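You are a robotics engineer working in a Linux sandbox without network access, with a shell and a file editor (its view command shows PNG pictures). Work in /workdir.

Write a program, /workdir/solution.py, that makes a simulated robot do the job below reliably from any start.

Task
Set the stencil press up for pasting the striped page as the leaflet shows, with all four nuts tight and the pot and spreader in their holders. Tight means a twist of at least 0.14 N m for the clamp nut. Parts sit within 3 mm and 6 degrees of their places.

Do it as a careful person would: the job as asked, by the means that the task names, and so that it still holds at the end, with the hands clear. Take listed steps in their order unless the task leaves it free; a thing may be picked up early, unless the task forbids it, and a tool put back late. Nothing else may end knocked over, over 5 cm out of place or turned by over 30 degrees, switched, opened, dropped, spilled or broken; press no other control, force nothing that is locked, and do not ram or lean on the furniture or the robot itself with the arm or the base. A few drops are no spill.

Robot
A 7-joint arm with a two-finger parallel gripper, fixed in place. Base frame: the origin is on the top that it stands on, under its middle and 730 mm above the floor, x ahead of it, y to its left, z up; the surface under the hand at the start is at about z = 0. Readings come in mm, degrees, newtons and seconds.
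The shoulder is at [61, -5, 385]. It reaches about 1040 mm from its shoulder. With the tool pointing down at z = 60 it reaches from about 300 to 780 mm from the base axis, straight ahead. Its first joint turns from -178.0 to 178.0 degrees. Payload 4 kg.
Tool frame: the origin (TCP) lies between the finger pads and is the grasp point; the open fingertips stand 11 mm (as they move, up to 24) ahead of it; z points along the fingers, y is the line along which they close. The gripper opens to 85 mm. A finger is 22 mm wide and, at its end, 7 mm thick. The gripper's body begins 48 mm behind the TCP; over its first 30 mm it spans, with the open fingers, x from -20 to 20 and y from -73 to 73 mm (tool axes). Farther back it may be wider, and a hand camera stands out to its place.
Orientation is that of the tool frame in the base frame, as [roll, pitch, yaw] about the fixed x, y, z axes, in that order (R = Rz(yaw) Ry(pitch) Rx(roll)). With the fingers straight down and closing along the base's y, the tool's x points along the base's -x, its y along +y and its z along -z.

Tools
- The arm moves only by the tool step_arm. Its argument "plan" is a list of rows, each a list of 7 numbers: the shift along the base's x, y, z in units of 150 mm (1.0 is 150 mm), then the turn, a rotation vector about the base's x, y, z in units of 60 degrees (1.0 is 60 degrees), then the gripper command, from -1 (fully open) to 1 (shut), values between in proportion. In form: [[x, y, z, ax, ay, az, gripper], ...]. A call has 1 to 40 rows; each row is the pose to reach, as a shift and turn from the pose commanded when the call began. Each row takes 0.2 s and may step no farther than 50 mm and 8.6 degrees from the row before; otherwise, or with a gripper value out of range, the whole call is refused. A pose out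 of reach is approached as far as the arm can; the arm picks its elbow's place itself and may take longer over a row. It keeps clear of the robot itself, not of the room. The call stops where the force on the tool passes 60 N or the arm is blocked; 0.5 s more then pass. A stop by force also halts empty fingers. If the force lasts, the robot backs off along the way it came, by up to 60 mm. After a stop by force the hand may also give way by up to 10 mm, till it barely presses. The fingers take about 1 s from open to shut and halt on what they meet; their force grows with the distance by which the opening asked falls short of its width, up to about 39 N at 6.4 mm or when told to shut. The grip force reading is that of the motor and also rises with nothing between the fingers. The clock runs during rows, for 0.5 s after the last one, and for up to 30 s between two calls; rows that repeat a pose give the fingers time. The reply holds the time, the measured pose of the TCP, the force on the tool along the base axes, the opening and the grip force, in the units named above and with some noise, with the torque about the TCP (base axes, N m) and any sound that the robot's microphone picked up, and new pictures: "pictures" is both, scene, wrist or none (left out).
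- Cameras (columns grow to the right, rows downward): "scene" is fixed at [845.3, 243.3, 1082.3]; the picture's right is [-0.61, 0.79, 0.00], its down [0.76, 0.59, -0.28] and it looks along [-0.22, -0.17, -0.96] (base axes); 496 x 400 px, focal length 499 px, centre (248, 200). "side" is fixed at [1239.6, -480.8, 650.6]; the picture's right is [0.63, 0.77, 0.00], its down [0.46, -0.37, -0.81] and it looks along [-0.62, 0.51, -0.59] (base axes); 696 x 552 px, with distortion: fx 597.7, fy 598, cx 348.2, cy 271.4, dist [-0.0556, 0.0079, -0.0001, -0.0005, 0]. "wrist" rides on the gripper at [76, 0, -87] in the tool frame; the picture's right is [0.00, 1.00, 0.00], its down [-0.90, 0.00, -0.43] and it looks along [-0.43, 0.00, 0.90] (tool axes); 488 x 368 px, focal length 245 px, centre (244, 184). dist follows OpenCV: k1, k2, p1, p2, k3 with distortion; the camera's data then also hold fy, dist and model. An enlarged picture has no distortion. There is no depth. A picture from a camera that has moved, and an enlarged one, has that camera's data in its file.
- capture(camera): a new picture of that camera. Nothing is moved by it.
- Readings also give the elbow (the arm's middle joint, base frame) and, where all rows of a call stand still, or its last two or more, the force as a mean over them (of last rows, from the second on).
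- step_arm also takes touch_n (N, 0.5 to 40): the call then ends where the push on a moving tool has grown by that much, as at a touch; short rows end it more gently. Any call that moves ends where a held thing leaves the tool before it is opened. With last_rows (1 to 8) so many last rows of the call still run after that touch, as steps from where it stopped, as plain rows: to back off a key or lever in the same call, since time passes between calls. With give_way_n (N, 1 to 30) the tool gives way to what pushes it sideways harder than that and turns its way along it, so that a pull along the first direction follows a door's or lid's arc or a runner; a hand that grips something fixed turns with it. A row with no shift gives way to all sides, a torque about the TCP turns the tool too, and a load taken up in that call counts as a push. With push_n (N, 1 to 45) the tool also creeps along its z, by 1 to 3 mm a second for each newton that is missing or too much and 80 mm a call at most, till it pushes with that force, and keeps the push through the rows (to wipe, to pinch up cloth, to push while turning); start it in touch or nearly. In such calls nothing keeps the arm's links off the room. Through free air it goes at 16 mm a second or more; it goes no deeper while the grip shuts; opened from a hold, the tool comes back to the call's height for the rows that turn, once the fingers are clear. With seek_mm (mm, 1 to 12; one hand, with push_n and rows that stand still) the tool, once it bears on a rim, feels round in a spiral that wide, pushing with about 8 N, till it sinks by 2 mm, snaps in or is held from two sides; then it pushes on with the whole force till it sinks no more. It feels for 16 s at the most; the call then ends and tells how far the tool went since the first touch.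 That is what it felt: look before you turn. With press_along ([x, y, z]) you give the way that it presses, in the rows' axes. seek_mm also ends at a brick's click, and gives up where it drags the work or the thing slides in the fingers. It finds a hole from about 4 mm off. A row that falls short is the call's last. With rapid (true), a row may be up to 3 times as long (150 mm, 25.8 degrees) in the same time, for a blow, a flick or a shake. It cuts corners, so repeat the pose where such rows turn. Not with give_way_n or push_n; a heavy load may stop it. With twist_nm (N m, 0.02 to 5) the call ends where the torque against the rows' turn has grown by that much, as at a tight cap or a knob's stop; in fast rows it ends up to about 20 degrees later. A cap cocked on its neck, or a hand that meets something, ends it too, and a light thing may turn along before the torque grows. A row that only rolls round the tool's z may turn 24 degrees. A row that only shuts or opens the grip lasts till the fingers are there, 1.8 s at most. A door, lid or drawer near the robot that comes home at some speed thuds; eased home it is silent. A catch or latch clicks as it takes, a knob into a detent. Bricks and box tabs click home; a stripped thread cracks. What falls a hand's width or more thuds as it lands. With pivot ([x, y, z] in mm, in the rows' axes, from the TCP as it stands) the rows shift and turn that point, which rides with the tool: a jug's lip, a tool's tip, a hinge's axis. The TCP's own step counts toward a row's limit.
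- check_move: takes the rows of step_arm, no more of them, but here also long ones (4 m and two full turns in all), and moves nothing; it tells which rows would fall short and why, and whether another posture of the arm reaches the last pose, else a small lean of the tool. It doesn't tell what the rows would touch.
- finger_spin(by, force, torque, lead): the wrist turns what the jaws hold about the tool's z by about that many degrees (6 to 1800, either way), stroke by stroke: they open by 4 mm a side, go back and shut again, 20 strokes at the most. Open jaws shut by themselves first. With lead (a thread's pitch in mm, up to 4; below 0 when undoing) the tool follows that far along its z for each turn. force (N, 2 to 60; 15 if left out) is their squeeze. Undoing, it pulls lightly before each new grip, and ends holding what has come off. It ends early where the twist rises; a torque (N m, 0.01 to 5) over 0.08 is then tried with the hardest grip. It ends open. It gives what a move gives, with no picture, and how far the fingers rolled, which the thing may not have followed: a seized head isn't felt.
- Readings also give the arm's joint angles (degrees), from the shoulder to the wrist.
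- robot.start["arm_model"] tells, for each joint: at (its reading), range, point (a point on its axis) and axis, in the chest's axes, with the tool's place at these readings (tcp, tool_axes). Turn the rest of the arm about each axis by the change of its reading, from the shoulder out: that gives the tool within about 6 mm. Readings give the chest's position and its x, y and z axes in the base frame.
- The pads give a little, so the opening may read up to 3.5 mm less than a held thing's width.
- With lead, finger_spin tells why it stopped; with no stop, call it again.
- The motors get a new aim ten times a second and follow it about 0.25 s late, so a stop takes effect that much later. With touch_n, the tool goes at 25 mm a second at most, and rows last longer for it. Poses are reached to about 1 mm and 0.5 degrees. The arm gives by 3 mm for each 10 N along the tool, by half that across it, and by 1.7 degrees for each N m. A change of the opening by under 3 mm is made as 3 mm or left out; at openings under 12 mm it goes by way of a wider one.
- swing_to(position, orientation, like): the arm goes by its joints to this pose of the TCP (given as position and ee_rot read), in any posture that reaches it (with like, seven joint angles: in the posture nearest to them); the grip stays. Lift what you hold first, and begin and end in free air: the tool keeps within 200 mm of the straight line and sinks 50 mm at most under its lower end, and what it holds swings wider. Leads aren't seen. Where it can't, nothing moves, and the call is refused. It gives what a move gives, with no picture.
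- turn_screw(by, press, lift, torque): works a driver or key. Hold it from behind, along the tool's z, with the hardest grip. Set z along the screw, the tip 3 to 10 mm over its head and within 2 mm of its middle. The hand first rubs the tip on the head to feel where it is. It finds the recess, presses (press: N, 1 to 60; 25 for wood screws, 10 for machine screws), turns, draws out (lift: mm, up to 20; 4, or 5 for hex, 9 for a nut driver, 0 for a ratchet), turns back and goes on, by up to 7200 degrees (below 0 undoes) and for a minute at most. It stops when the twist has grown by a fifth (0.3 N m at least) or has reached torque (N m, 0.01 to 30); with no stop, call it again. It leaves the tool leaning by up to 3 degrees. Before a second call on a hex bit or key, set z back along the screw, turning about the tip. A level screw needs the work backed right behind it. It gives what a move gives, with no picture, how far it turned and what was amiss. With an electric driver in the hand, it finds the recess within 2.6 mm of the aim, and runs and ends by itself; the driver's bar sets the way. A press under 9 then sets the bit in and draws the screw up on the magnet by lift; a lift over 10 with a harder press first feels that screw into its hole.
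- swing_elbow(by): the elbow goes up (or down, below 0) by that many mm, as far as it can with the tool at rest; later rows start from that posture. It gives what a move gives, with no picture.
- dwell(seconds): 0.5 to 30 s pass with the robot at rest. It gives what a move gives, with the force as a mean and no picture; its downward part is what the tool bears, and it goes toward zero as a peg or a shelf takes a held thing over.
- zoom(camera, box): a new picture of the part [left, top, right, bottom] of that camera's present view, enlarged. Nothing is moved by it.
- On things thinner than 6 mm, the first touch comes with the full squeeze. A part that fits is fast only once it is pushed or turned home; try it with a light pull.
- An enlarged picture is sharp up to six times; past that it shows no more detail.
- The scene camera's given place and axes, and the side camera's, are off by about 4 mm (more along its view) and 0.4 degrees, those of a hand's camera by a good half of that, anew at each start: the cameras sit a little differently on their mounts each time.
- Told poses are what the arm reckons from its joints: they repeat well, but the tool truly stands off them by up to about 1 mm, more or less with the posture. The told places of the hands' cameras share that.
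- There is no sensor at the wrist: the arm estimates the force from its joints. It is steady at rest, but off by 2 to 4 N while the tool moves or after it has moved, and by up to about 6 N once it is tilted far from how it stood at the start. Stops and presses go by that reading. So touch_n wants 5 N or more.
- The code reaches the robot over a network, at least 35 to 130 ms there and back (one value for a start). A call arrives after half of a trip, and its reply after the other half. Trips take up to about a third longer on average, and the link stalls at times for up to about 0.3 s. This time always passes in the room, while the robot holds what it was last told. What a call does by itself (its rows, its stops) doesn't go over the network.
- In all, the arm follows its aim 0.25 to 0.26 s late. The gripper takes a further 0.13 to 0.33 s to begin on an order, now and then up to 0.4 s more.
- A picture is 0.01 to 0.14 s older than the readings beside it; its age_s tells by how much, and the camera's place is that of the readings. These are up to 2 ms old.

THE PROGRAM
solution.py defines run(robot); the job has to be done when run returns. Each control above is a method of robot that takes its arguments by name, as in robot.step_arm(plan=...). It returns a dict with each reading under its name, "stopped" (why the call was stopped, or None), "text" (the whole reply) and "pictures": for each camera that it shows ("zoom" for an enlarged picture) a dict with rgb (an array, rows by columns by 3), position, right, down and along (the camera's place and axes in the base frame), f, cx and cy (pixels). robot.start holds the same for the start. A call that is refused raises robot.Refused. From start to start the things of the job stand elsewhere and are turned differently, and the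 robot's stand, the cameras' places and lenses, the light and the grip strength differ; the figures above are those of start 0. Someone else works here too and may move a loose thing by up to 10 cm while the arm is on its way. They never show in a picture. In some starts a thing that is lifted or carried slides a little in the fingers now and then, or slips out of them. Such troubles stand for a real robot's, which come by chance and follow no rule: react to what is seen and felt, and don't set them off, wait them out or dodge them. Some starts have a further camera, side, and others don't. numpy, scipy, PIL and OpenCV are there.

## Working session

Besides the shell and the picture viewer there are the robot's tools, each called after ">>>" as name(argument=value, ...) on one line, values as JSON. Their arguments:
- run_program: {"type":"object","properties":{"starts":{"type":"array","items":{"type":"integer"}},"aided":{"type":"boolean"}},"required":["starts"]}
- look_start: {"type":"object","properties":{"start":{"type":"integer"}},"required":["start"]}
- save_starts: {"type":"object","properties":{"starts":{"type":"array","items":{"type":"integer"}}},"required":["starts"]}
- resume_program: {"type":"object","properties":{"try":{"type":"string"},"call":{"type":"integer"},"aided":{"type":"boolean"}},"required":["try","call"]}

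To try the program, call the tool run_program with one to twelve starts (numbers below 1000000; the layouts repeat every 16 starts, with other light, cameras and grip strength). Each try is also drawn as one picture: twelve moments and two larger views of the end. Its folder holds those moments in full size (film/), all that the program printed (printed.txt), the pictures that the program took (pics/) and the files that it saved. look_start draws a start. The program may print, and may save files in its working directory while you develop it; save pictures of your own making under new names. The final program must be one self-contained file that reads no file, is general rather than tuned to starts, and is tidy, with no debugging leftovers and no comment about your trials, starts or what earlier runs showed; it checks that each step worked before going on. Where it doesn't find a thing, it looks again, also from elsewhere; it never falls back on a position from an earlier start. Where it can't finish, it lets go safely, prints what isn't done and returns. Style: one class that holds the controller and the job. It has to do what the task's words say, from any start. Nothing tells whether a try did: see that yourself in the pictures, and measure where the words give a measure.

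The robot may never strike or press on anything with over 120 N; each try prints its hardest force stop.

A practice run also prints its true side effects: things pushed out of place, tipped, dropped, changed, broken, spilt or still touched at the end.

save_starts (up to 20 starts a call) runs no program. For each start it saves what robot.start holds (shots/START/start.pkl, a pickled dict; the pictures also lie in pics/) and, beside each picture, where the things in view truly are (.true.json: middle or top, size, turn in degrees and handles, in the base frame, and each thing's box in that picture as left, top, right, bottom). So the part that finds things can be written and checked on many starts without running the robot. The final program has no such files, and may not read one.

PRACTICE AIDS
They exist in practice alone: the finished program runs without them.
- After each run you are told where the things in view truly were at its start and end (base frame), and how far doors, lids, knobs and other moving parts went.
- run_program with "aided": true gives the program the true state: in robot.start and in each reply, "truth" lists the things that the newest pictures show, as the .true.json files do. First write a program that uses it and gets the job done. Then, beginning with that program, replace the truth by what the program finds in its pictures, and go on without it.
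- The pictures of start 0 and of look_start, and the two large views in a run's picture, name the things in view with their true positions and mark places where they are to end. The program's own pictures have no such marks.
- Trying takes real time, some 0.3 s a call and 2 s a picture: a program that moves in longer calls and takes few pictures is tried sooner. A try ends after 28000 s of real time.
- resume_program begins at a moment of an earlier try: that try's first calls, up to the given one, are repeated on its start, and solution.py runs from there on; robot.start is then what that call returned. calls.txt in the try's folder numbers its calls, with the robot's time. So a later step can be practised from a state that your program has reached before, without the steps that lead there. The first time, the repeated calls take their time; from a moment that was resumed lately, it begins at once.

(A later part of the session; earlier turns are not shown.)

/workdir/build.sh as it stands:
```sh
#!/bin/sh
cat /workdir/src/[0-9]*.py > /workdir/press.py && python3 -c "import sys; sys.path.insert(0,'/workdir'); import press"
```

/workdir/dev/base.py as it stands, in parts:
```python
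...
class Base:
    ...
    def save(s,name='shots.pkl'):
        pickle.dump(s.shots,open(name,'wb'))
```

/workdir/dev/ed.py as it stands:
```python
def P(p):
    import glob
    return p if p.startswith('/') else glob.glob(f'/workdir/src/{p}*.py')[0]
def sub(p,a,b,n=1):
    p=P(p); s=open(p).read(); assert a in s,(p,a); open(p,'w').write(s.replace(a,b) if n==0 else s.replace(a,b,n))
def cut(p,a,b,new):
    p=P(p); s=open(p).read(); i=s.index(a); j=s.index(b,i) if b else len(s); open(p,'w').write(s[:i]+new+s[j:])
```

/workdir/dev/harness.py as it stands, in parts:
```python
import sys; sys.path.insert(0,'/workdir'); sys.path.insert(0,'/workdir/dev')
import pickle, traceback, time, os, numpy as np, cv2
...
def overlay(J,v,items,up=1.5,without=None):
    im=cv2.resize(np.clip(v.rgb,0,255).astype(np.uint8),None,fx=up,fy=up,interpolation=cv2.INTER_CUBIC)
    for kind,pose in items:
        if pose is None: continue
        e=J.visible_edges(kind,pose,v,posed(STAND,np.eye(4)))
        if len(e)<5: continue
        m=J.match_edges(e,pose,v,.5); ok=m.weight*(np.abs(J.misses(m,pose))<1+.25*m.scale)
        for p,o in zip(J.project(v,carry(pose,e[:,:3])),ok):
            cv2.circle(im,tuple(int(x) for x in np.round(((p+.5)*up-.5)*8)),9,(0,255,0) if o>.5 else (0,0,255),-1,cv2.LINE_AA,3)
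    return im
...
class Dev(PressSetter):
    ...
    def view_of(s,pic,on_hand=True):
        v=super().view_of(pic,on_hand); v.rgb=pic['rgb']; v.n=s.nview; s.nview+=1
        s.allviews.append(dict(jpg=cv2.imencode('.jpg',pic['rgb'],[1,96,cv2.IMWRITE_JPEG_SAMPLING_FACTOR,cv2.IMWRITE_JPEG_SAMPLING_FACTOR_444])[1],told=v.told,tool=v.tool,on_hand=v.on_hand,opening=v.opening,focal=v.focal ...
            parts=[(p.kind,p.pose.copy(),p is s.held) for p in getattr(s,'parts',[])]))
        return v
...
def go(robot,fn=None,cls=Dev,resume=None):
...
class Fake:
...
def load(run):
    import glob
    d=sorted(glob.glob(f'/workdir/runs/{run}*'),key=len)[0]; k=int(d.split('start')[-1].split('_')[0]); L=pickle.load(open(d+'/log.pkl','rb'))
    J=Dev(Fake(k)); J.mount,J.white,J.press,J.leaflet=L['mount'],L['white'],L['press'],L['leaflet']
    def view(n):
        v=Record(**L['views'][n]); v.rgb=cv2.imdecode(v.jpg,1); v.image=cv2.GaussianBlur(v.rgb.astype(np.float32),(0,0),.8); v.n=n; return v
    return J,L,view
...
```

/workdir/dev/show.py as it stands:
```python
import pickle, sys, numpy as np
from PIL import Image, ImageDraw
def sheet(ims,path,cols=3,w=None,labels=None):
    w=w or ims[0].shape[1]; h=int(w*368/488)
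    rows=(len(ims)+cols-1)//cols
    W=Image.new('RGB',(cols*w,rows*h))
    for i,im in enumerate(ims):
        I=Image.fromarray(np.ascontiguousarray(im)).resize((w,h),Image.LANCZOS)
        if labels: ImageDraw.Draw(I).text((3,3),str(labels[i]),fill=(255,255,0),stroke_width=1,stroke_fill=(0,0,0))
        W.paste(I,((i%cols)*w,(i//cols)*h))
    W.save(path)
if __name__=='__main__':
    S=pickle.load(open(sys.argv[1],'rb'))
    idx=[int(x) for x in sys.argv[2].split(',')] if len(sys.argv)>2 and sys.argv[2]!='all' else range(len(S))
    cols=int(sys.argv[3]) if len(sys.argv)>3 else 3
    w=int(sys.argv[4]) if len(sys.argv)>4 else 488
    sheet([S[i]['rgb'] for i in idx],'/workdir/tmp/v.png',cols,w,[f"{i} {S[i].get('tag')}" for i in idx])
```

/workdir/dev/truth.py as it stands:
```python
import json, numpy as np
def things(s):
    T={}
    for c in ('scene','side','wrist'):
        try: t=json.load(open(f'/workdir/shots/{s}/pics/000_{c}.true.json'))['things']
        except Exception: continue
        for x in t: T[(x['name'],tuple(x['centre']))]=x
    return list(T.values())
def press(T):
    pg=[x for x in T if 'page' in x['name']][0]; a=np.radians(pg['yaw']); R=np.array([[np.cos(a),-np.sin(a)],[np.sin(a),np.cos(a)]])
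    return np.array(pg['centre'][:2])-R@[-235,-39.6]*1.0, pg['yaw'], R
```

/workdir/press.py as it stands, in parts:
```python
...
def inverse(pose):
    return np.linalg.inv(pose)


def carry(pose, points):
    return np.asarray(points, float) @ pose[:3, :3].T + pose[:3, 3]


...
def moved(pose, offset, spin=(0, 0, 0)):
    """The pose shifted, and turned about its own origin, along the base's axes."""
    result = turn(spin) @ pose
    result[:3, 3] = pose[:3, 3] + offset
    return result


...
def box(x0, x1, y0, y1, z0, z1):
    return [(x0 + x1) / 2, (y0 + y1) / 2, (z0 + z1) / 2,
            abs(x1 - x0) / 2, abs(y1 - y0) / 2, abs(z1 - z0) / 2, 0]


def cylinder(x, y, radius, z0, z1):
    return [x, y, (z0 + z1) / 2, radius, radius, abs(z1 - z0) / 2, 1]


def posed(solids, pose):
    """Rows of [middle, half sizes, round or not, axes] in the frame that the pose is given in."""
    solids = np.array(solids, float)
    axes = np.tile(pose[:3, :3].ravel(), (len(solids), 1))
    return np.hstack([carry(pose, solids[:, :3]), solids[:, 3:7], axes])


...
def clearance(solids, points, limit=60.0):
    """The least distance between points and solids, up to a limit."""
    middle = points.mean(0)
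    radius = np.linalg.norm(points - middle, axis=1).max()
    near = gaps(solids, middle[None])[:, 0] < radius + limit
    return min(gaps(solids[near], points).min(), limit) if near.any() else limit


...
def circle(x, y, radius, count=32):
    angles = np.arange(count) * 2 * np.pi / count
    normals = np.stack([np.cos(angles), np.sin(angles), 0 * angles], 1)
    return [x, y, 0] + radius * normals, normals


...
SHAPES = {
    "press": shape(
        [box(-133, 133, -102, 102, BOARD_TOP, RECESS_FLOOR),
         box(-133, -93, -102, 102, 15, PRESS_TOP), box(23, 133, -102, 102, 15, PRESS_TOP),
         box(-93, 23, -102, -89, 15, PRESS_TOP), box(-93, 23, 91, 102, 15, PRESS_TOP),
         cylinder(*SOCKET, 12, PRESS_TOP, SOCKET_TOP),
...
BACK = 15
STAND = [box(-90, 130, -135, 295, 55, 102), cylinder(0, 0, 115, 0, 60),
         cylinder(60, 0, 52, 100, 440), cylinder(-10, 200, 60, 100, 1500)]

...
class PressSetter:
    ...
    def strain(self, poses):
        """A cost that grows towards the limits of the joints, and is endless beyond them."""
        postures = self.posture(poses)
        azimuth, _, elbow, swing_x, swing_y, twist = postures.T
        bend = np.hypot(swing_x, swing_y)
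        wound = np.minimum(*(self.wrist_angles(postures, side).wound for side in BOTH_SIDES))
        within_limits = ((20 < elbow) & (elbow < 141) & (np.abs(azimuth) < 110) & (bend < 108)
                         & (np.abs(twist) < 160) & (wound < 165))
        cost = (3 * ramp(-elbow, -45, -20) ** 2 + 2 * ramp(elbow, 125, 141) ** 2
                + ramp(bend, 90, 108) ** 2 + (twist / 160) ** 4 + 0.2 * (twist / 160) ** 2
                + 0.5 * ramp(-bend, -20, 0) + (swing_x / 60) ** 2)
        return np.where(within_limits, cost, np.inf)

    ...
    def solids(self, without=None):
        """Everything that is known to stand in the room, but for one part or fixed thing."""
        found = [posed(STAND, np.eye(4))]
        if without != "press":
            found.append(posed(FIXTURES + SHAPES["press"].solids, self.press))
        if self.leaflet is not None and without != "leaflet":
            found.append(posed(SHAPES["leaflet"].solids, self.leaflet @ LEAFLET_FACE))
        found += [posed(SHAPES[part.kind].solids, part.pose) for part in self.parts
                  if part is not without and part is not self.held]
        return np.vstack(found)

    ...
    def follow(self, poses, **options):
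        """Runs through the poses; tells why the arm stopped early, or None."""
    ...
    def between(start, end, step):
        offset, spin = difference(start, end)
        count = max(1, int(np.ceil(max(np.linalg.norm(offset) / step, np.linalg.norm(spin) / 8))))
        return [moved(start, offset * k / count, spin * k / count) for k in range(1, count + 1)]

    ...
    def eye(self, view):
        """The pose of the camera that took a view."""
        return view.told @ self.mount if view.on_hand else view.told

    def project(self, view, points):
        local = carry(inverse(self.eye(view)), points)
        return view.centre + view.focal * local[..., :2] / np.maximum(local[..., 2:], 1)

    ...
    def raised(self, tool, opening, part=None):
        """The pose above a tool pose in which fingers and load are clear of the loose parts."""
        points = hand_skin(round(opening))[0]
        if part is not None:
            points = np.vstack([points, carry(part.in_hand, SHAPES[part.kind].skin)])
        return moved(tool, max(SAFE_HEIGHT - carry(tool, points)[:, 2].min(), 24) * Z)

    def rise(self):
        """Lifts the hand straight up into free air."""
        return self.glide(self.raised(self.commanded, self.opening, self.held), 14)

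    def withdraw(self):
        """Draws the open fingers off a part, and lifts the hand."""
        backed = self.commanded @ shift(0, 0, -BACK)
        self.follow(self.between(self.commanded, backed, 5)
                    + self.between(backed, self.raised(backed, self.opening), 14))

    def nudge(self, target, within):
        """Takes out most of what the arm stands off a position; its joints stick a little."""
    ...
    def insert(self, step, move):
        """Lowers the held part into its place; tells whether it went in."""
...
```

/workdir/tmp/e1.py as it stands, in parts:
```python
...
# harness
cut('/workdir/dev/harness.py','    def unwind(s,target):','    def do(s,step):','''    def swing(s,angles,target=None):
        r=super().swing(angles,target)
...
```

```bash
cd /workdir && grep -A16 "== stencil" runs/021_start38/log.txt | cut -c1-200; ls shots/6/pics; python3 -c "
import sys; sys.path.insert(0,'dev')
from truth import things
for k in range(16):
    print(k,[(x['name'].split()[-1],x['centre'],x['yaw']) for x in things(k) if x['centre'][0]<260 and x['name'].split()[-1] in ('page','stencil','pin','bar','nut','pot','spreader')])
"; python3 -c "
from PIL import Image
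im=Image.open('/workdir/shots/6/pics/000_scene.png'); im.resize((im.width*2,im.height*2),Image.LANCZOS).save('/workdir/tmp/v.png')"
```

```text
== stencil [-35. -18.] t=255.8
  checkpoint call 155
MOVE stencil t=255.8 cost 2.7 stage False  from tilt 20 post [ 42.  52. 125.   1.  22.   3.] to tilt 20 post [11. 62. 78. 13. 56. 38.] grip [-45.54   0.    46.99]
  [69] stencil 0.94 [269.69 111.16   7.97] z[0. 0. 1.] yaw -0.0
MOVE stencil t=258.8 cost 2.5 stage False  from tilt 20 post [ 42.  52. 125.   1.  22.   3.] to tilt 20 post [11. 62. 78. 13. 56. 38.] grip [-45.54   0.    46.99]
  [70] stencil 0.95 [269.7  110.47   7.97] z[0. 0. 1.] yaw -0.1
  gripped t=265.9 F [0.8, -0.2, 0.2] T [-0.22, 0.08, -0.21] op 30.1 gf 24.7 
  [71] press 0.96 d [ 0.11  0.56 -0.21] [ 0.   -0.   -0.04]
  [71] stencil 0.91 [-35.52 -16.58  63.22] z[-0. -0.  1.] yaw 0.0 inhand d [-0.51  0.13  0.39] [-0.04  0.12 -0.  ]
  [72] press 0.94 d [ 0.14 -0.01  0.08] [-0.01 -0.01 -0.04]
  [72] stencil 0.91 [-34.54 -17.35  51.75] z[ 0.01 -0.    1.  ] yaw 0.0 inhand d [-0.17  0.05  0.15] [ 0.01 -0.03  0.01]
  lined up t=273.4 F [1.0, -0.3, 0.5] T [0.14, 0.03, -0.15] op 30.1 gf 24.6  off [-0.46 -0.5  26.13]
  lowered t=278.7 F [0.0, 0.1, 5.3] T [-0.04, -0.01, -0.21] op 30.1 gf 25.0  off [ 1.04 -0.6  -0.17]
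  [73] press 0.88 d [ 0.08  0.26 -0.12] [ 0.02 -0.01 -0.05]
  [73] stencil 0.92 [-35.66 -17.83  22.  ] z[ 0. -0.  1.] yaw 0.0
gauge [ 0.59 -0.43  0.14] [-0.21 -0.05  0.06] 0.9181373887263595
== bar [-111.  -18.] t=281.9
000_scene.json
000_scene.png
000_scene.true.json
000_side.json
000_side.png
000_side.true.json
000_wrist.json
000_wrist.png
000_wrist.true.json
0 []
1 []
2 [('bar', [191.0, -246.0, 10.0], 45.0), ('nut', [198.0, -168.0, 14.0], -22.0)]
3 []
4 []
5 [('pin', [208.0, -92.0, 19.0], -153.0), ('bar', [81.0, -247.0, 14.0], 21.0), ('bar', [192.0, -175.0, 14.0], -169.0), ('nut', [255.0, -373.0, 14.0], 82.0), ('nut', [205.0, -382.0, 14.0], 37.0)]
6 [('stencil', [201.0, 117.0, 16.0], 135.0)]
7 [('bar', [255.0, -433.0, 14.0], -124.0), ('bar', [191.0, -141.0, 14.0], 135.0), ('nut', [168.0, -237.0, 14.0], 136.0), ('nut', [141.0, -284.0, 14.0], 162.0), ('nut', [93.0, -247.0, 14.0], 14.0)]
8 [('stencil', [237.0, 152.0, 16.0], 135.0)]
9 [('bar', [176.0, -206.0, 14.0], -54.0), ('bar', [211.0, -63.0, 11.0], -34.0), ('nut', [238.0, -293.0, 8.0], -112.0)]
10 []
11 [('pin', [253.0, 441.0, 19.0], 137.0), ('bar', [228.0, 57.0, 14.0], 163.0), ('nut', [212.0, 211.0, 14.0], 114.0)]
12 [('bar', [225.0, -64.0, 14.0], 66.0), ('nut', [220.0, -176.0, 14.0], 12.0), ('nut', [201.0, -265.0, 6.0], -4.0), ('nut', [159.0, -116.0, 6.0], 23.0)]
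13 [('stencil', [237.0, 152.0, 16.0], 135.0)]
14 []
15 [('stencil', [237.0, 223.0, 16.0], 135.0)]
```

View /workdir/tmp/v.png

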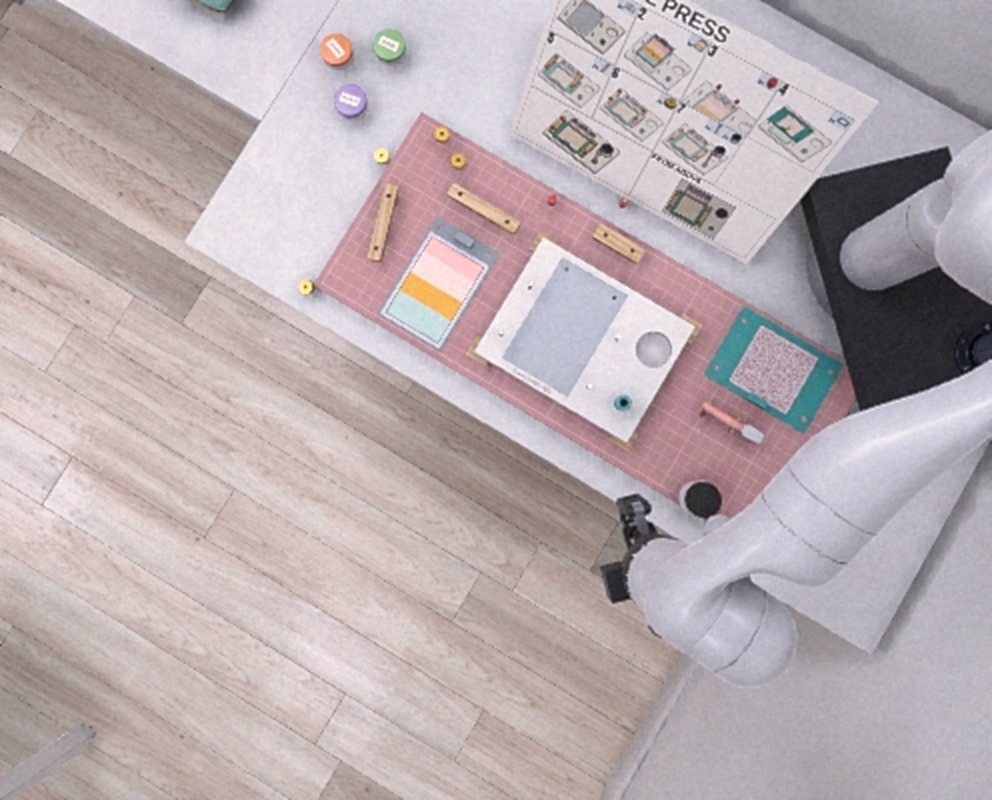

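```bash
cd /workdir && cat > tmp/st.py <<'E'
import sys; sys.path.insert(0,'dev')
from harness import *
from show import sheet
ims=[];lab=[]
def draw(J,v,rgb,up,ctr,half):
    im=cv2.resize(rgb,None,fx=up,fy=up,interpolation=cv2.INTER_CUBIC)
    c=np.array([[x,y,z] for x in(-85,125) for y in(-130,290) for z in (60,100)],float)
    for i in range(8):
        for j in range(i):
            if (c[i]!=c[j]).sum()==1:
                pts=np.linspace(c[i],c[j],40); pts=pts[carry(inverse(J.eye(v)),pts)[:,2]>20]
                for p in (J.project(v,pts)+.5)*up:
                    if np.abs(p).max()<5000: cv2.circle(im,tuple(int(x) for x in p),2,(255,0,0) if c[i][2]+c[j][2]>190 else (0,255,0),-1)
    if ctr is not None:
        p=((J.project(v,np.array(ctr,float))+.5)*up).astype(int); im=np.pad(im,((half,half),(half,half),(0,0)))[p[1]+half//4:p[1]+half*7//4,p[0]:p[0]+2*half]
    return im
for k,cam in ((6,'scene'),(6,'side'),(9,'scene'),(8,'side')):
    J=Dev(Fake(k)); P_=J.robot.start['pictures']
    if cam not in P_: continue
    v=J.view_of(P_[cam],False); ims.append(draw(J,v,P_[cam]['rgb'],4,(125,80,60),450)); lab.append(f'{k} {cam}')
J,L,view=load('021_start38')
for n in (69,70):
    v=view(n); ims.append(draw(J,v,v.rgb,2,None,0)); lab.append(n)
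sheet(ims,'tmp/v.png',2,720,lab)
E
python3 tmp/st.py
```

```text
(no output)
```

View /workdir/tmp/v.png

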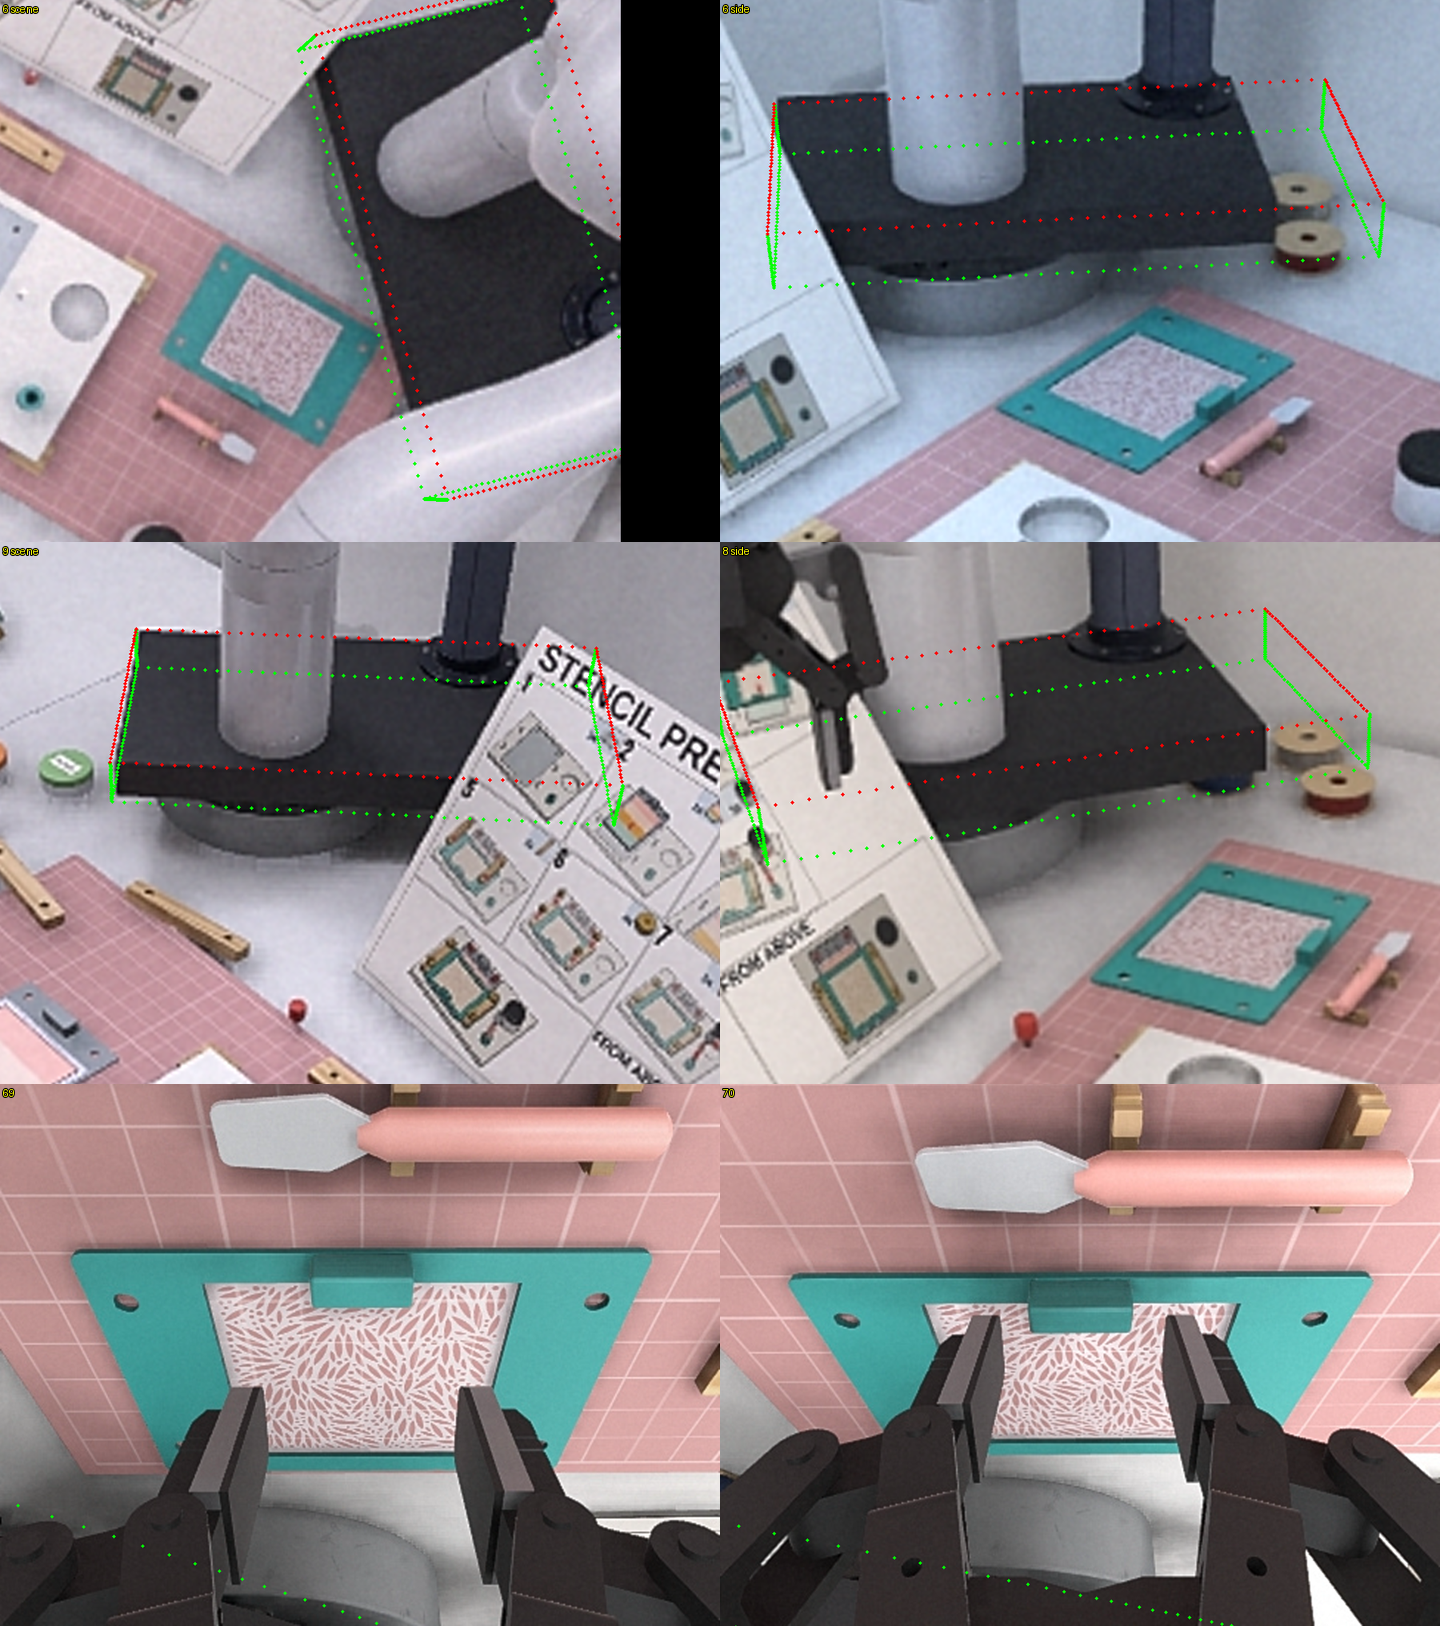

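```bash
cd /workdir && cat > tmp/e3.py <<'E'
import sys; sys.path.insert(0,'/workdir/dev')
from ed import *
sub('10','''STAND = [box(-90, 130, -135, 295, 55, 102), cylinder(0, 0, 115, 0, 60),
         cylinder(60, 0, 52, 100, 440), cylinder(-10, 200, 60, 100, 1500)]''','''STAND = posed([box(-90, 128, -135, 228, 60, 103), cylinder(0, 0, 115, 0, 60),
               cylinder(60, 0, 52, 100, 440), cylinder(-50, 170, 50, 0, 1500)], np.eye(4))''')
for f in ('20','30','40'):
    try: sub(f,'posed(STAND, np.eye(4))','STAND',0)
    except AssertionError: pass
sub('/workdir/dev/harness.py','posed(STAND,np.eye(4))','STAND')
sub('20','''        within_limits = ((20 < elbow) & (elbow < 141) & (np.abs(azimuth) < 110) & (bend < 108)
                         & (np.abs(twist) < 160) & (wound < 165))''','''        within_limits = ((-110 < azimuth) & (azimuth < 95) & (20 < elbow) & (elbow < 141)
                         & (bend < 108) & (np.abs(twist) < 160) & (wound < 165))''')
cut('60','    def rise(self):','    def withdraw','''    def rise(self):
        """Lifts the hand into free air, drawing a load out from under the robot's stand."""
        low, high = self.commanded, self.raised(self.commanded, self.opening, self.held)
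        knee = moved(high, -20 * Z)
        if self.held is not None:
            load = carry(self.held.in_hand, SHAPES[self.held.kind].skin)
            while clearance(STAND, carry(high, load)) < 10:
                high = moved(high, 5 * X)
        self.follow(self.between(low, knee, 14) + self.between(knee, high, 14))

''')
E
python3 tmp/e3.py && ./build.sh && grep -n "STAND" press.py && cat > solution.py <<'E'
import sys; sys.path.insert(0,'/workdir/dev')
from harness import *
def run(robot): go(robot)
E
cp solution.py dev/stub.py
```

```text
319:STAND = posed([box(-90, 128, -135, 228, 60, 103), cylinder(0, 0, 115, 0, 60),
641:        found = [STAND]
976:        nothing = STAND
1237:        screens = np.vstack([self.hand_solids(view), STAND,
1432:            while clearance(STAND, carry(high, load)) < 10:
```

>>> run_program(starts=[16,20,30,31,22,33,34,41])

```text
start 16: the program ran to its end; ended at 1335 s after 473 calls; force stops 0; side effects: none; picture: runs/023_start16/film.png
truly, at the start (base frame, mm): mounted striped page middle [770.0, -100.0, 15.0], turned 135.0 degrees; framed leaf stencil middle [308.0, 152.0, 16.0], turned 135.0 degrees; red register pin middle [493.0, -125.0, 19.0], turned -107.0 degrees; clamp bar middle [675.0, -194.0, 14.0], turned -135.0 degrees; red register pin middle [542.0, -159.0, 19.0], turned -9.0 degrees; clamp bar middle [778.0, -318.0, 14.0], turned 127.0 degrees; sealed paste pot middle [496.0, 339.0, 27.0], turned 77.0 degrees; pink paste spreader middle [394.0, 213.0, 21.0], turned -135.0 degrees; clamp nut middle [713.0, -293.0, 14.0], turned 14.0 degrees; clamp nut middle [620.0, -207.0, 14.0], turned 15.0 degrees; clamp nut middle [789.0, -222.0, 14.0], turned 173.0 degrees; clamp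 nut middle [875.0, -197.0, 14.0], turned 92.0 degrees; press leaflet middle [355.0, -225.0, 133.0], turned 128.0 degrees; pink project board middle [562.0, 25.0, 10.0], turned 135.0 degrees; stencil press middle [576.0, 39.0, 28.0], turned 135.0 degrees
truly, at the end (base frame, mm): mounted striped page middle [600.0, 14.0, 26.0], turned 135.0 degrees; framed leaf stencil middle [613.0, 27.0, 29.0], turned 135.0 degrees; red register pin middle [575.0, -70.0, 23.0], turned 177.0 degrees; clamp bar middle [667.0, -27.0, 31.0], turned -45.0 degrees; red register pin middle [515.0, -11.0, 23.0], turned -6.0 degrees; clamp bar middle [559.0, 80.0, 31.0], turned 135.0 degrees; sealed paste pot middle [479.0, 80.0, 33.0], turned 61.0 degrees; pink paste spreader middle [546.0, 147.0, 63.0], turned 135.0 degrees; clamp nut middle [696.0, 3.0, 43.0], turned 9.0 degrees; clamp nut middle [637.0, -57.0, 43.0], turned 8.0 degrees; clamp nut middle [589.0, 110.0, 43.0], turned 177.0 degrees; clamp nut middle [530.0, 51.0, 43.0], turned 84.0 degrees; stencil press middle [576.0, 39.0, 28.0], turned 135.0 degrees; pink project board middle [562.0, 25.0, 10.0], turned 135.0 degrees; press leaflet middle [355.0, -225.0, 133.0], turned 128.0 degrees
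END t 1335.2 {'ANEW': 0, 'slipped': 0, 'leant': 0, 'REFUSED': 0, 'LANDED': 0, 'SWING STOP': 0, 'NOT ARR': 1, 'fell short': 0, 'MOVED': 0, 'gripped': 13, 'sought': 1, 'Stopped': 0, 'Not done': 0} real 1754 views 129 done 12

start 20: the program ran to its end; ended at 1444 s after 518 calls; force stops 0; side effects: none; picture: runs/023_start20/film.png
truly, at the start (base frame, mm): mounted striped page middle [735.0, -135.0, 15.0], turned 135.0 degrees; framed leaf stencil middle [272.0, 117.0, 16.0], turned 135.0 degrees; red register pin middle [609.0, -327.0, 11.0], turned 12.0 degrees; clamp bar middle [640.0, -230.0, 14.0], turned -135.0 degrees; red register pin middle [481.0, -198.0, 11.0], turned 167.0 degrees; clamp bar middle [601.0, -268.0, 14.0], turned -135.0 degrees; sealed paste pot middle [442.0, 327.0, 27.0], turned 72.0 degrees; pink paste spreader middle [358.0, 178.0, 21.0], turned -135.0 degrees; clamp nut middle [779.0, -319.0, 14.0], turned 76.0 degrees; clamp nut middle [760.0, -261.0, 14.0], turned -150.0 degrees; clamp nut middle [672.0, -319.0, 14.0], turned 127.0 degrees; clamp nut middle [499.0, -165.0, 14.0], turned 127.0 degrees; press leaflet middle [344.0, -272.0, 133.0], turned 133.0 degrees; stencil press middle [541.0, 4.0, 28.0], turned 135.0 degrees; pink project board middle [527.0, -10.0, 10.0], turned 135.0 degrees
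truly, at the end (base frame, mm): mounted striped page middle [565.0, -22.0, 26.0], turned 135.0 degrees; framed leaf stencil middle [579.0, -9.0, 29.0], turned 135.0 degrees; red register pin middle [481.0, -46.0, 23.0], turned 58.0 degrees; clamp bar middle [633.0, -62.0, 31.0], turned 135.0 degrees; red register pin middle [540.0, -106.0, 23.0], turned -166.0 degrees; clamp bar middle [524.0, 46.0, 31.0], turned -45.0 degrees; sealed paste pot middle [444.0, 44.0, 33.0], turned 54.0 degrees; pink paste spreader middle [512.0, 112.0, 63.0], turned -45.0 degrees; clamp nut middle [662.0, -32.0, 43.0], turned 65.0 degrees; clamp nut middle [554.0, 76.0, 43.0], turned -180.0 degrees; clamp nut middle [495.0, 16.0, 43.0], turned 135.0 degrees; clamp nut middle [602.0, -91.0, 43.0], turned 137.0 degrees; stencil press middle [541.0, 4.0, 28.0], turned 135.0 degrees; pink project board middle [527.0, -10.0, 10.0], turned 135.0 degrees; press leaflet middle [344.0, -272.0, 133.0], turned 133.0 degrees
END t 1444.4 {'ANEW': 0, 'slipped': 0, 'leant': 0, 'REFUSED': 0, 'LANDED': 0, 'SWING STOP': 0, 'NOT ARR': 0, 'fell short': 1, 'MOVED': 0, 'gripped': 13, 'sought': 3, 'Stopped': 0, 'Not done': 0} real 1888 views 141 done 12

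start 30: the program ran to its end; ended at 1327 s after 462 calls; force stops 0; side effects: none; picture: runs/023_start30/film.png
truly, at the start (base frame, mm): mounted striped page middle [735.0, -135.0, 15.0], turned 135.0 degrees; framed leaf stencil middle [272.0, 117.0, 16.0], turned 135.0 degrees; red register pin middle [621.0, -268.0, 19.0], turned -166.0 degrees; clamp bar middle [640.0, -230.0, 14.0], turned -135.0 degrees; red register pin middle [346.0, 28.0, 19.0], turned 39.0 degrees; clamp bar middle [695.0, -363.0, 14.0], turned -146.0 degrees; sealed paste pot middle [503.0, 231.0, 30.0], turned 48.0 degrees; pink paste spreader middle [358.0, 178.0, 21.0], turned -135.0 degrees; clamp nut middle [796.0, -196.0, 14.0], turned 138.0 degrees; clamp nut middle [561.0, -230.0, 14.0], turned 23.0 degrees; clamp nut middle [777.0, -323.0, 14.0], turned -108.0 degrees; clamp nut middle [743.0, -255.0, 14.0], turned 101.0 degrees; press leaflet middle [343.0, -243.0, 133.0], turned 132.0 degrees; pink project board middle [527.0, -10.0, 10.0], turned 135.0 degrees; stencil press middle [541.0, 4.0, 28.0], turned 135.0 degrees; shut green tin middle [720.0, -517.0, 11.0], turned 140.0 degrees
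truly, at the end (base frame, mm): mounted striped page middle [565.0, -22.0, 26.0], turned 135.0 degrees; framed leaf stencil middle [579.0, -8.0, 29.0], turned 135.0 degrees; red register pin middle [481.0, -47.0, 23.0], turned -168.0 degrees; clamp bar middle [632.0, -62.0, 31.0], turned -45.0 degrees; red register pin middle [541.0, -106.0, 23.0], turned 28.0 degrees; clamp bar middle [525.0, 46.0, 31.0], turned -45.0 degrees; sealed paste pot middle [444.0, 43.0, 33.0], turned 35.0 degrees; pink paste spreader middle [512.0, 110.0, 63.0], turned -45.0 degrees; clamp nut middle [495.0, 15.0, 43.0], turned 113.0 degrees; clamp nut middle [603.0, -92.0, 43.0], turned 31.0 degrees; clamp nut middle [662.0, -32.0, 43.0], turned -109.0 degrees; clamp nut middle [554.0, 75.0, 43.0], turned 98.0 degrees; stencil press middle [541.0, 3.0, 28.0], turned 135.0 degrees; pink project board middle [527.0, -10.0, 10.0], turned 135.0 degrees; press leaflet middle [343.0, -243.0, 133.0], turned 132.0 degrees
END t 1326.8 {'ANEW': 1, 'slipped': 0, 'leant': 0, 'REFUSED': 0, 'LANDED': 0, 'SWING STOP': 0, 'NOT ARR': 0, 'fell short': 0, 'MOVED': 0, 'gripped': 12, 'sought': 1, 'Stopped': 0, 'Not done': 0} real 1801 views 124 done 12

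start 31: the program ran to its end; ended at 1356 s after 492 calls; force stops 0; side effects: none; picture: runs/023_start31/film.png
truly, at the start (base frame, mm): mounted striped page middle [699.0, -29.0, 15.0], turned 135.0 degrees; framed leaf stencil middle [237.0, 223.0, 16.0], turned 135.0 degrees; red register pin middle [313.0, 94.0, 19.0], turned -127.0 degrees; clamp bar middle [605.0, -124.0, 14.0], turned -135.0 degrees; red register pin middle [479.0, -103.0, 19.0], turned -93.0 degrees; clamp bar middle [569.0, -181.0, 14.0], turned -151.0 degrees; sealed paste pot middle [345.0, 351.0, 30.0], turned -85.0 degrees; pink paste spreader middle [323.0, 284.0, 21.0], turned -135.0 degrees; clamp nut middle [814.0, -145.0, 14.0], turned 40.0 degrees; clamp nut middle [692.0, -290.0, 6.0], turned -151.0 degrees; clamp nut middle [785.0, -106.0, 14.0], turned -109.0 degrees; clamp nut middle [641.0, -235.0, 14.0], turned 103.0 degrees; press leaflet middle [322.0, -162.0, 133.0], turned 136.0 degrees; shut green tin middle [684.0, -412.0, 11.0], turned 140.0 degrees
truly, at the end (base frame, mm): mounted striped page middle [530.0, 84.0, 26.0], turned 135.0 degrees; framed leaf stencil middle [544.0, 98.0, 29.0], turned 135.0 degrees; red register pin middle [446.0, 59.0, 23.0], turned -158.0 degrees; clamp bar middle [598.0, 43.0, 31.0], turned -45.0 degrees; red register pin middle [505.0, 0.0, 23.0], turned -91.0 degrees; clamp bar middle [490.0, 151.0, 31.0], turned -45.0 degrees; sealed paste pot middle [410.0, 150.0, 33.0], turned -111.0 degrees; pink paste spreader middle [477.0, 217.0, 63.0], turned -45.0 degrees; clamp nut middle [460.0, 122.0, 43.0], turned 0.0 degrees; clamp nut middle [627.0, 73.0, 43.0], turned -148.0 degrees; clamp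 nut middle [568.0, 14.0, 43.0], turned -98.0 degrees; clamp nut middle [520.0, 181.0, 43.0], turned 105.0 degrees; stencil press middle [506.0, 110.0, 28.0], turned 135.0 degrees; pink project board middle [491.0, 95.0, 10.0], turned 135.0 degrees; press leaflet middle [322.0, -162.0, 133.0], turned 136.0 degrees
END t 1355.5 {'ANEW': 0, 'slipped': 0, 'leant': 0, 'REFUSED': 0, 'LANDED': 0, 'SWING STOP': 0, 'NOT ARR': 0, 'fell short': 0, 'MOVED': 0, 'gripped': 13, 'sought': 1, 'Stopped': 0, 'Not done': 0} real 1726 views 139 done 12

start 22: the program ran to its end; ended at 1601 s after 612 calls; force stops 0; side effects: none; picture: runs/023_start22/film.png
truly, at the start (base frame, mm): mounted striped page middle [664.0, -135.0, 15.0], turned 135.0 degrees; framed leaf stencil middle [202.0, 117.0, 16.0], turned 135.0 degrees; red register pin middle [356.0, -189.0, 11.0], turned -113.0 degrees; clamp bar middle [569.0, -230.0, 14.0], turned -135.0 degrees; red register pin middle [465.0, -215.0, 19.0], turned -143.0 degrees; clamp bar middle [724.0, -246.0, 14.0], turned -27.0 degrees; sealed paste pot middle [366.0, 276.0, 30.0], turned 164.0 degrees; pink paste spreader middle [288.0, 178.0, 21.0], turned -135.0 degrees; clamp nut middle [603.0, -359.0, 14.0], turned 94.0 degrees; clamp nut middle [860.0, -179.0, 8.0], turned 15.0 degrees; clamp nut middle [702.0, -351.0, 6.0], turned 168.0 degrees; clamp nut middle [589.0, -312.0, 14.0], turned 123.0 degrees; stencil press middle [470.0, 4.0, 28.0], turned 135.0 degrees; pink project board middle [456.0, -11.0, 10.0], turned 135.0 degrees
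truly, at the end (base frame, mm): mounted striped page middle [494.0, -22.0, 26.0], turned 135.0 degrees; framed leaf stencil middle [507.0, -8.0, 29.0], turned 135.0 degrees; red register pin middle [410.0, -46.0, 23.0], turned 54.0 degrees; clamp bar middle [560.0, -62.0, 31.0], turned -45.0 degrees; red register pin middle [469.0, -106.0, 23.0], turned -158.0 degrees; clamp bar middle [453.0, 45.0, 31.0], turned -45.0 degrees; sealed paste pot middle [372.0, 44.0, 33.0], turned 163.0 degrees; pink paste spreader middle [440.0, 111.0, 63.0], turned -45.0 degrees; clamp nut middle [483.0, 75.0, 43.0], turned 120.0 degrees; clamp nut middle [423.0, 16.0, 43.0], turned -53.0 degrees; clamp nut middle [590.0, -32.0, 43.0], turned 156.0 degrees; clamp nut middle [531.0, -92.0, 43.0], turned 115.0 degrees; stencil press middle [469.0, 4.0, 28.0], turned 135.0 degrees; pink project board middle [456.0, -11.0, 10.0], turned 135.0 degrees; press leaflet middle [283.0, -265.0, 133.0], turned 137.0 degrees
END t 1600.9 {'ANEW': 1, 'slipped': 0, 'leant': 0, 'REFUSED': 0, 'LANDED': 0, 'SWING STOP': 0, 'NOT ARR': 0, 'fell short': 0, 'MOVED': 0, 'gripped': 15, 'sought': 3, 'Stopped': 0, 'Not done': 0} real 1904 views 167 done 12

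start 33: the program ran to its end; ended at 1406 s after 502 calls; force stops 0; side effects: none; picture: runs/023_start33/film.png
truly, at the start (base frame, mm): mounted striped page middle [735.0, -135.0, 15.0], turned 135.0 degrees; framed leaf stencil middle [272.0, 117.0, 16.0], turned 135.0 degrees; red register pin middle [516.0, -237.0, 11.0], turned -150.0 degrees; clamp bar middle [640.0, -230.0, 14.0], turned -135.0 degrees; red register pin middle [344.0, -133.0, 7.0], turned 141.0 degrees; clamp bar middle [601.0, -268.0, 14.0], turned -135.0 degrees; sealed paste pot middle [457.0, 302.0, 28.0], turned -105.0 degrees; pink paste spreader middle [358.0, 178.0, 21.0], turned -135.0 degrees; clamp nut middle [831.0, -292.0, 6.0], turned 178.0 degrees; clamp nut middle [612.0, -342.0, 6.0], turned 16.0 degrees; clamp nut middle [890.0, -135.0, 8.0], turned -21.0 degrees; clamp nut middle [850.0, -239.0, 14.0], turned 34.0 degrees; stencil press middle [541.0, 4.0, 28.0], turned 135.0 degrees; pink project board middle [527.0, -10.0, 10.0], turned 135.0 degrees; red ribbon reel middle [92.0, 262.0, 9.0], turned 135.0 degrees
truly, at the end (base frame, mm): mounted striped page middle [564.0, -22.0, 26.0], turned 135.0 degrees; framed leaf stencil middle [579.0, -7.0, 29.0], turned 135.0 degrees; red register pin middle [539.0, -106.0, 23.0], turned -139.0 degrees; clamp bar middle [632.0, -62.0, 31.0], turned -45.0 degrees; red register pin middle [480.0, -46.0, 23.0], turned -2.0 degrees; clamp bar middle [525.0, 46.0, 31.0], turned -45.0 degrees; sealed paste pot middle [444.0, 45.0, 33.0], turned -124.0 degrees; pink paste spreader middle [511.0, 112.0, 63.0], turned -45.0 degrees; clamp nut middle [662.0, -32.0, 43.0], turned 163.0 degrees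; clamp nut middle [602.0, -92.0, 43.0], turned -8.0 degrees; clamp nut middle [495.0, 16.0, 43.0], turned 15.0 degrees; clamp nut middle [554.0, 75.0, 43.0], turned -20.0 degrees; stencil press middle [541.0, 4.0, 28.0], turned 135.0 degrees; pink project board middle [527.0, -10.0, 10.0], turned 135.0 degrees; press leaflet middle [277.0, -225.0, 133.0], turned 133.0 degrees
END t 1405.6 {'ANEW': 1, 'slipped': 0, 'leant': 0, 'REFUSED': 0, 'LANDED': 0, 'SWING STOP': 0, 'NOT ARR': 0, 'fell short': 0, 'MOVED': 0, 'gripped': 12, 'sought': 0, 'Stopped': 0, 'Not done': 0} real 1671 views 150 done 12

start 34: the program ran to its end; ended at 1336 s after 465 calls; force stops 0; side effects: none; picture: runs/023_start34/film.png
truly, at the start (base frame, mm): mounted striped page middle [395.0, -204.0, 15.0], turned 45.0 degrees; framed leaf stencil middle [647.0, 258.0, 16.0], turned 45.0 degrees; red register pin middle [515.0, 203.0, 19.0], turned -110.0 degrees; clamp bar middle [191.0, -246.0, 10.0], turned 45.0 degrees; red register pin middle [442.0, 78.0, 19.0], turned 137.0 degrees; clamp bar middle [262.0, -71.0, 14.0], turned 135.0 degrees; sealed paste pot middle [745.0, 76.0, 30.0], turned -21.0 degrees; pink paste spreader middle [708.0, 172.0, 21.0], turned 135.0 degrees; clamp nut middle [303.0, -99.0, 14.0], turned -113.0 degrees; clamp nut middle [306.0, -325.0, 14.0], turned 86.0 degrees; clamp nut middle [317.0, 16.0, 14.0], turned 151.0 degrees; clamp nut middle [198.0, -168.0, 14.0], turned -22.0 degrees; press leaflet middle [288.0, 229.0, 133.0], turned 40.0 degrees; pink project board middle [520.0, 4.0, 10.0], turned 45.0 degrees; stencil press middle [534.0, -11.0, 28.0], turned 45.0 degrees
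truly, at the end (base frame, mm): mounted striped page middle [508.0, -35.0, 26.0], turned 45.0 degrees; framed leaf stencil middle [522.0, -48.0, 29.0], turned 45.0 degrees; red register pin middle [483.0, 50.0, 23.0], turned -98.0 degrees; clamp bar middle [574.0, 6.0, 31.0], turned 45.0 degrees; red register pin middle [423.0, -10.0, 23.0], turned 160.0 degrees; clamp bar middle [468.0, -102.0, 31.0], turned 45.0 degrees; sealed paste pot middle [573.0, 87.0, 33.0], turned 17.0 degrees; pink paste spreader middle [641.0, 19.0, 63.0], turned 37.0 degrees; clamp nut middle [605.0, -24.0, 43.0], turned -110.0 degrees; clamp nut middle [545.0, 35.0, 43.0], turned 96.0 degrees; clamp nut middle [438.0, -72.0, 43.0], turned 123.0 degrees; clamp nut middle [497.0, -132.0, 43.0], turned -20.0 degrees; stencil press middle [533.0, -11.0, 28.0], turned 45.0 degrees; pink project board middle [520.0, 4.0, 10.0], turned 45.0 degrees; press leaflet middle [288.0, 229.0, 133.0], turned 40.0 degrees
END t 1336.2 {'ANEW': 1, 'slipped': 0, 'leant': 0, 'REFUSED': 0, 'LANDED': 0, 'SWING STOP': 0, 'NOT ARR': 1, 'fell short': 2, 'MOVED': 0, 'gripped': 13, 'sought': 1, 'Stopped': 0, 'Not done': 0} real 1684 views 124 done 12

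start 41: the program ran to its end; ended at 294 s after 215 calls; force stops 0; side effects: none; picture: runs/023_start41/film.png
truly, at the start (base frame, mm): mounted striped page middle [395.0, -204.0, 15.0], turned 45.0 degrees; framed leaf stencil middle [647.0, 258.0, 16.0], turned 45.0 degrees; red register pin middle [323.0, 32.0, 19.0], turned 120.0 degrees; clamp bar middle [176.0, -206.0, 14.0], turned -54.0 degrees; red register pin middle [699.0, 80.0, 19.0], turned 123.0 degrees; clamp bar middle [211.0, -63.0, 11.0], turned -34.0 degrees; sealed paste pot middle [753.0, 33.0, 30.0], turned 125.0 degrees; pink paste spreader middle [708.0, 172.0, 21.0], turned 135.0 degrees; clamp nut middle [339.0, -281.0, 14.0], turned -176.0 degrees; clamp nut middle [285.0, -231.0, 14.0], turned -137.0 degrees; clamp nut middle [238.0, -293.0, 8.0], turned -112.0 degrees; clamp nut middle [297.0, -322.0, 14.0], turned -154.0 degrees; stencil press middle [534.0, -11.0, 28.0], turned 45.0 degrees; pink project board middle [520.0, 4.0, 10.0], turned 45.0 degrees
truly, at the end (base frame, mm): mounted striped page middle [508.0, -34.0, 26.0], turned 45.0 degrees; framed leaf stencil middle [522.0, -48.0, 30.0], turned 45.0 degrees; red register pin middle [424.0, -10.0, 23.0], turned 129.0 degrees; clamp bar middle [468.0, -101.0, 31.0], turned 45.0 degrees; red register pin middle [484.0, 50.0, 23.0], turned 143.0 degrees; clamp bar middle [211.0, -63.0, 11.0], turned -34.0 degrees; sealed paste pot middle [753.0, 33.0, 30.0], turned 125.0 degrees; pink paste spreader middle [708.0, 172.0, 21.0], turned 135.0 degrees; clamp nut middle [339.0, -281.0, 14.0], turned -176.0 degrees; clamp nut middle [285.0, -231.0, 14.0], turned -137.0 degrees; clamp nut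 middle [238.0, -293.0, 8.0], turned -112.0 degrees; clamp nut middle [297.0, -322.0, 14.0], turned -154.0 degrees; stencil press middle [534.0, -11.0, 28.0], turned 45.0 degrees; pink project board middle [520.0, 4.0, 10.0], turned 45.0 degrees; press leaflet middle [360.0, 279.0, 133.0], turned 38.0 degrees
END t 293.6 {'ANEW': 0, 'slipped': 0, 'leant': 0, 'REFUSED': 0, 'LANDED': 0, 'SWING STOP': 0, 'NOT ARR': 0, 'fell short': 0, 'MOVED': 0, 'gripped': 5, 'sought': 0, 'Stopped': 1, 'Not done': 1} real 267 views 82 done 5
```

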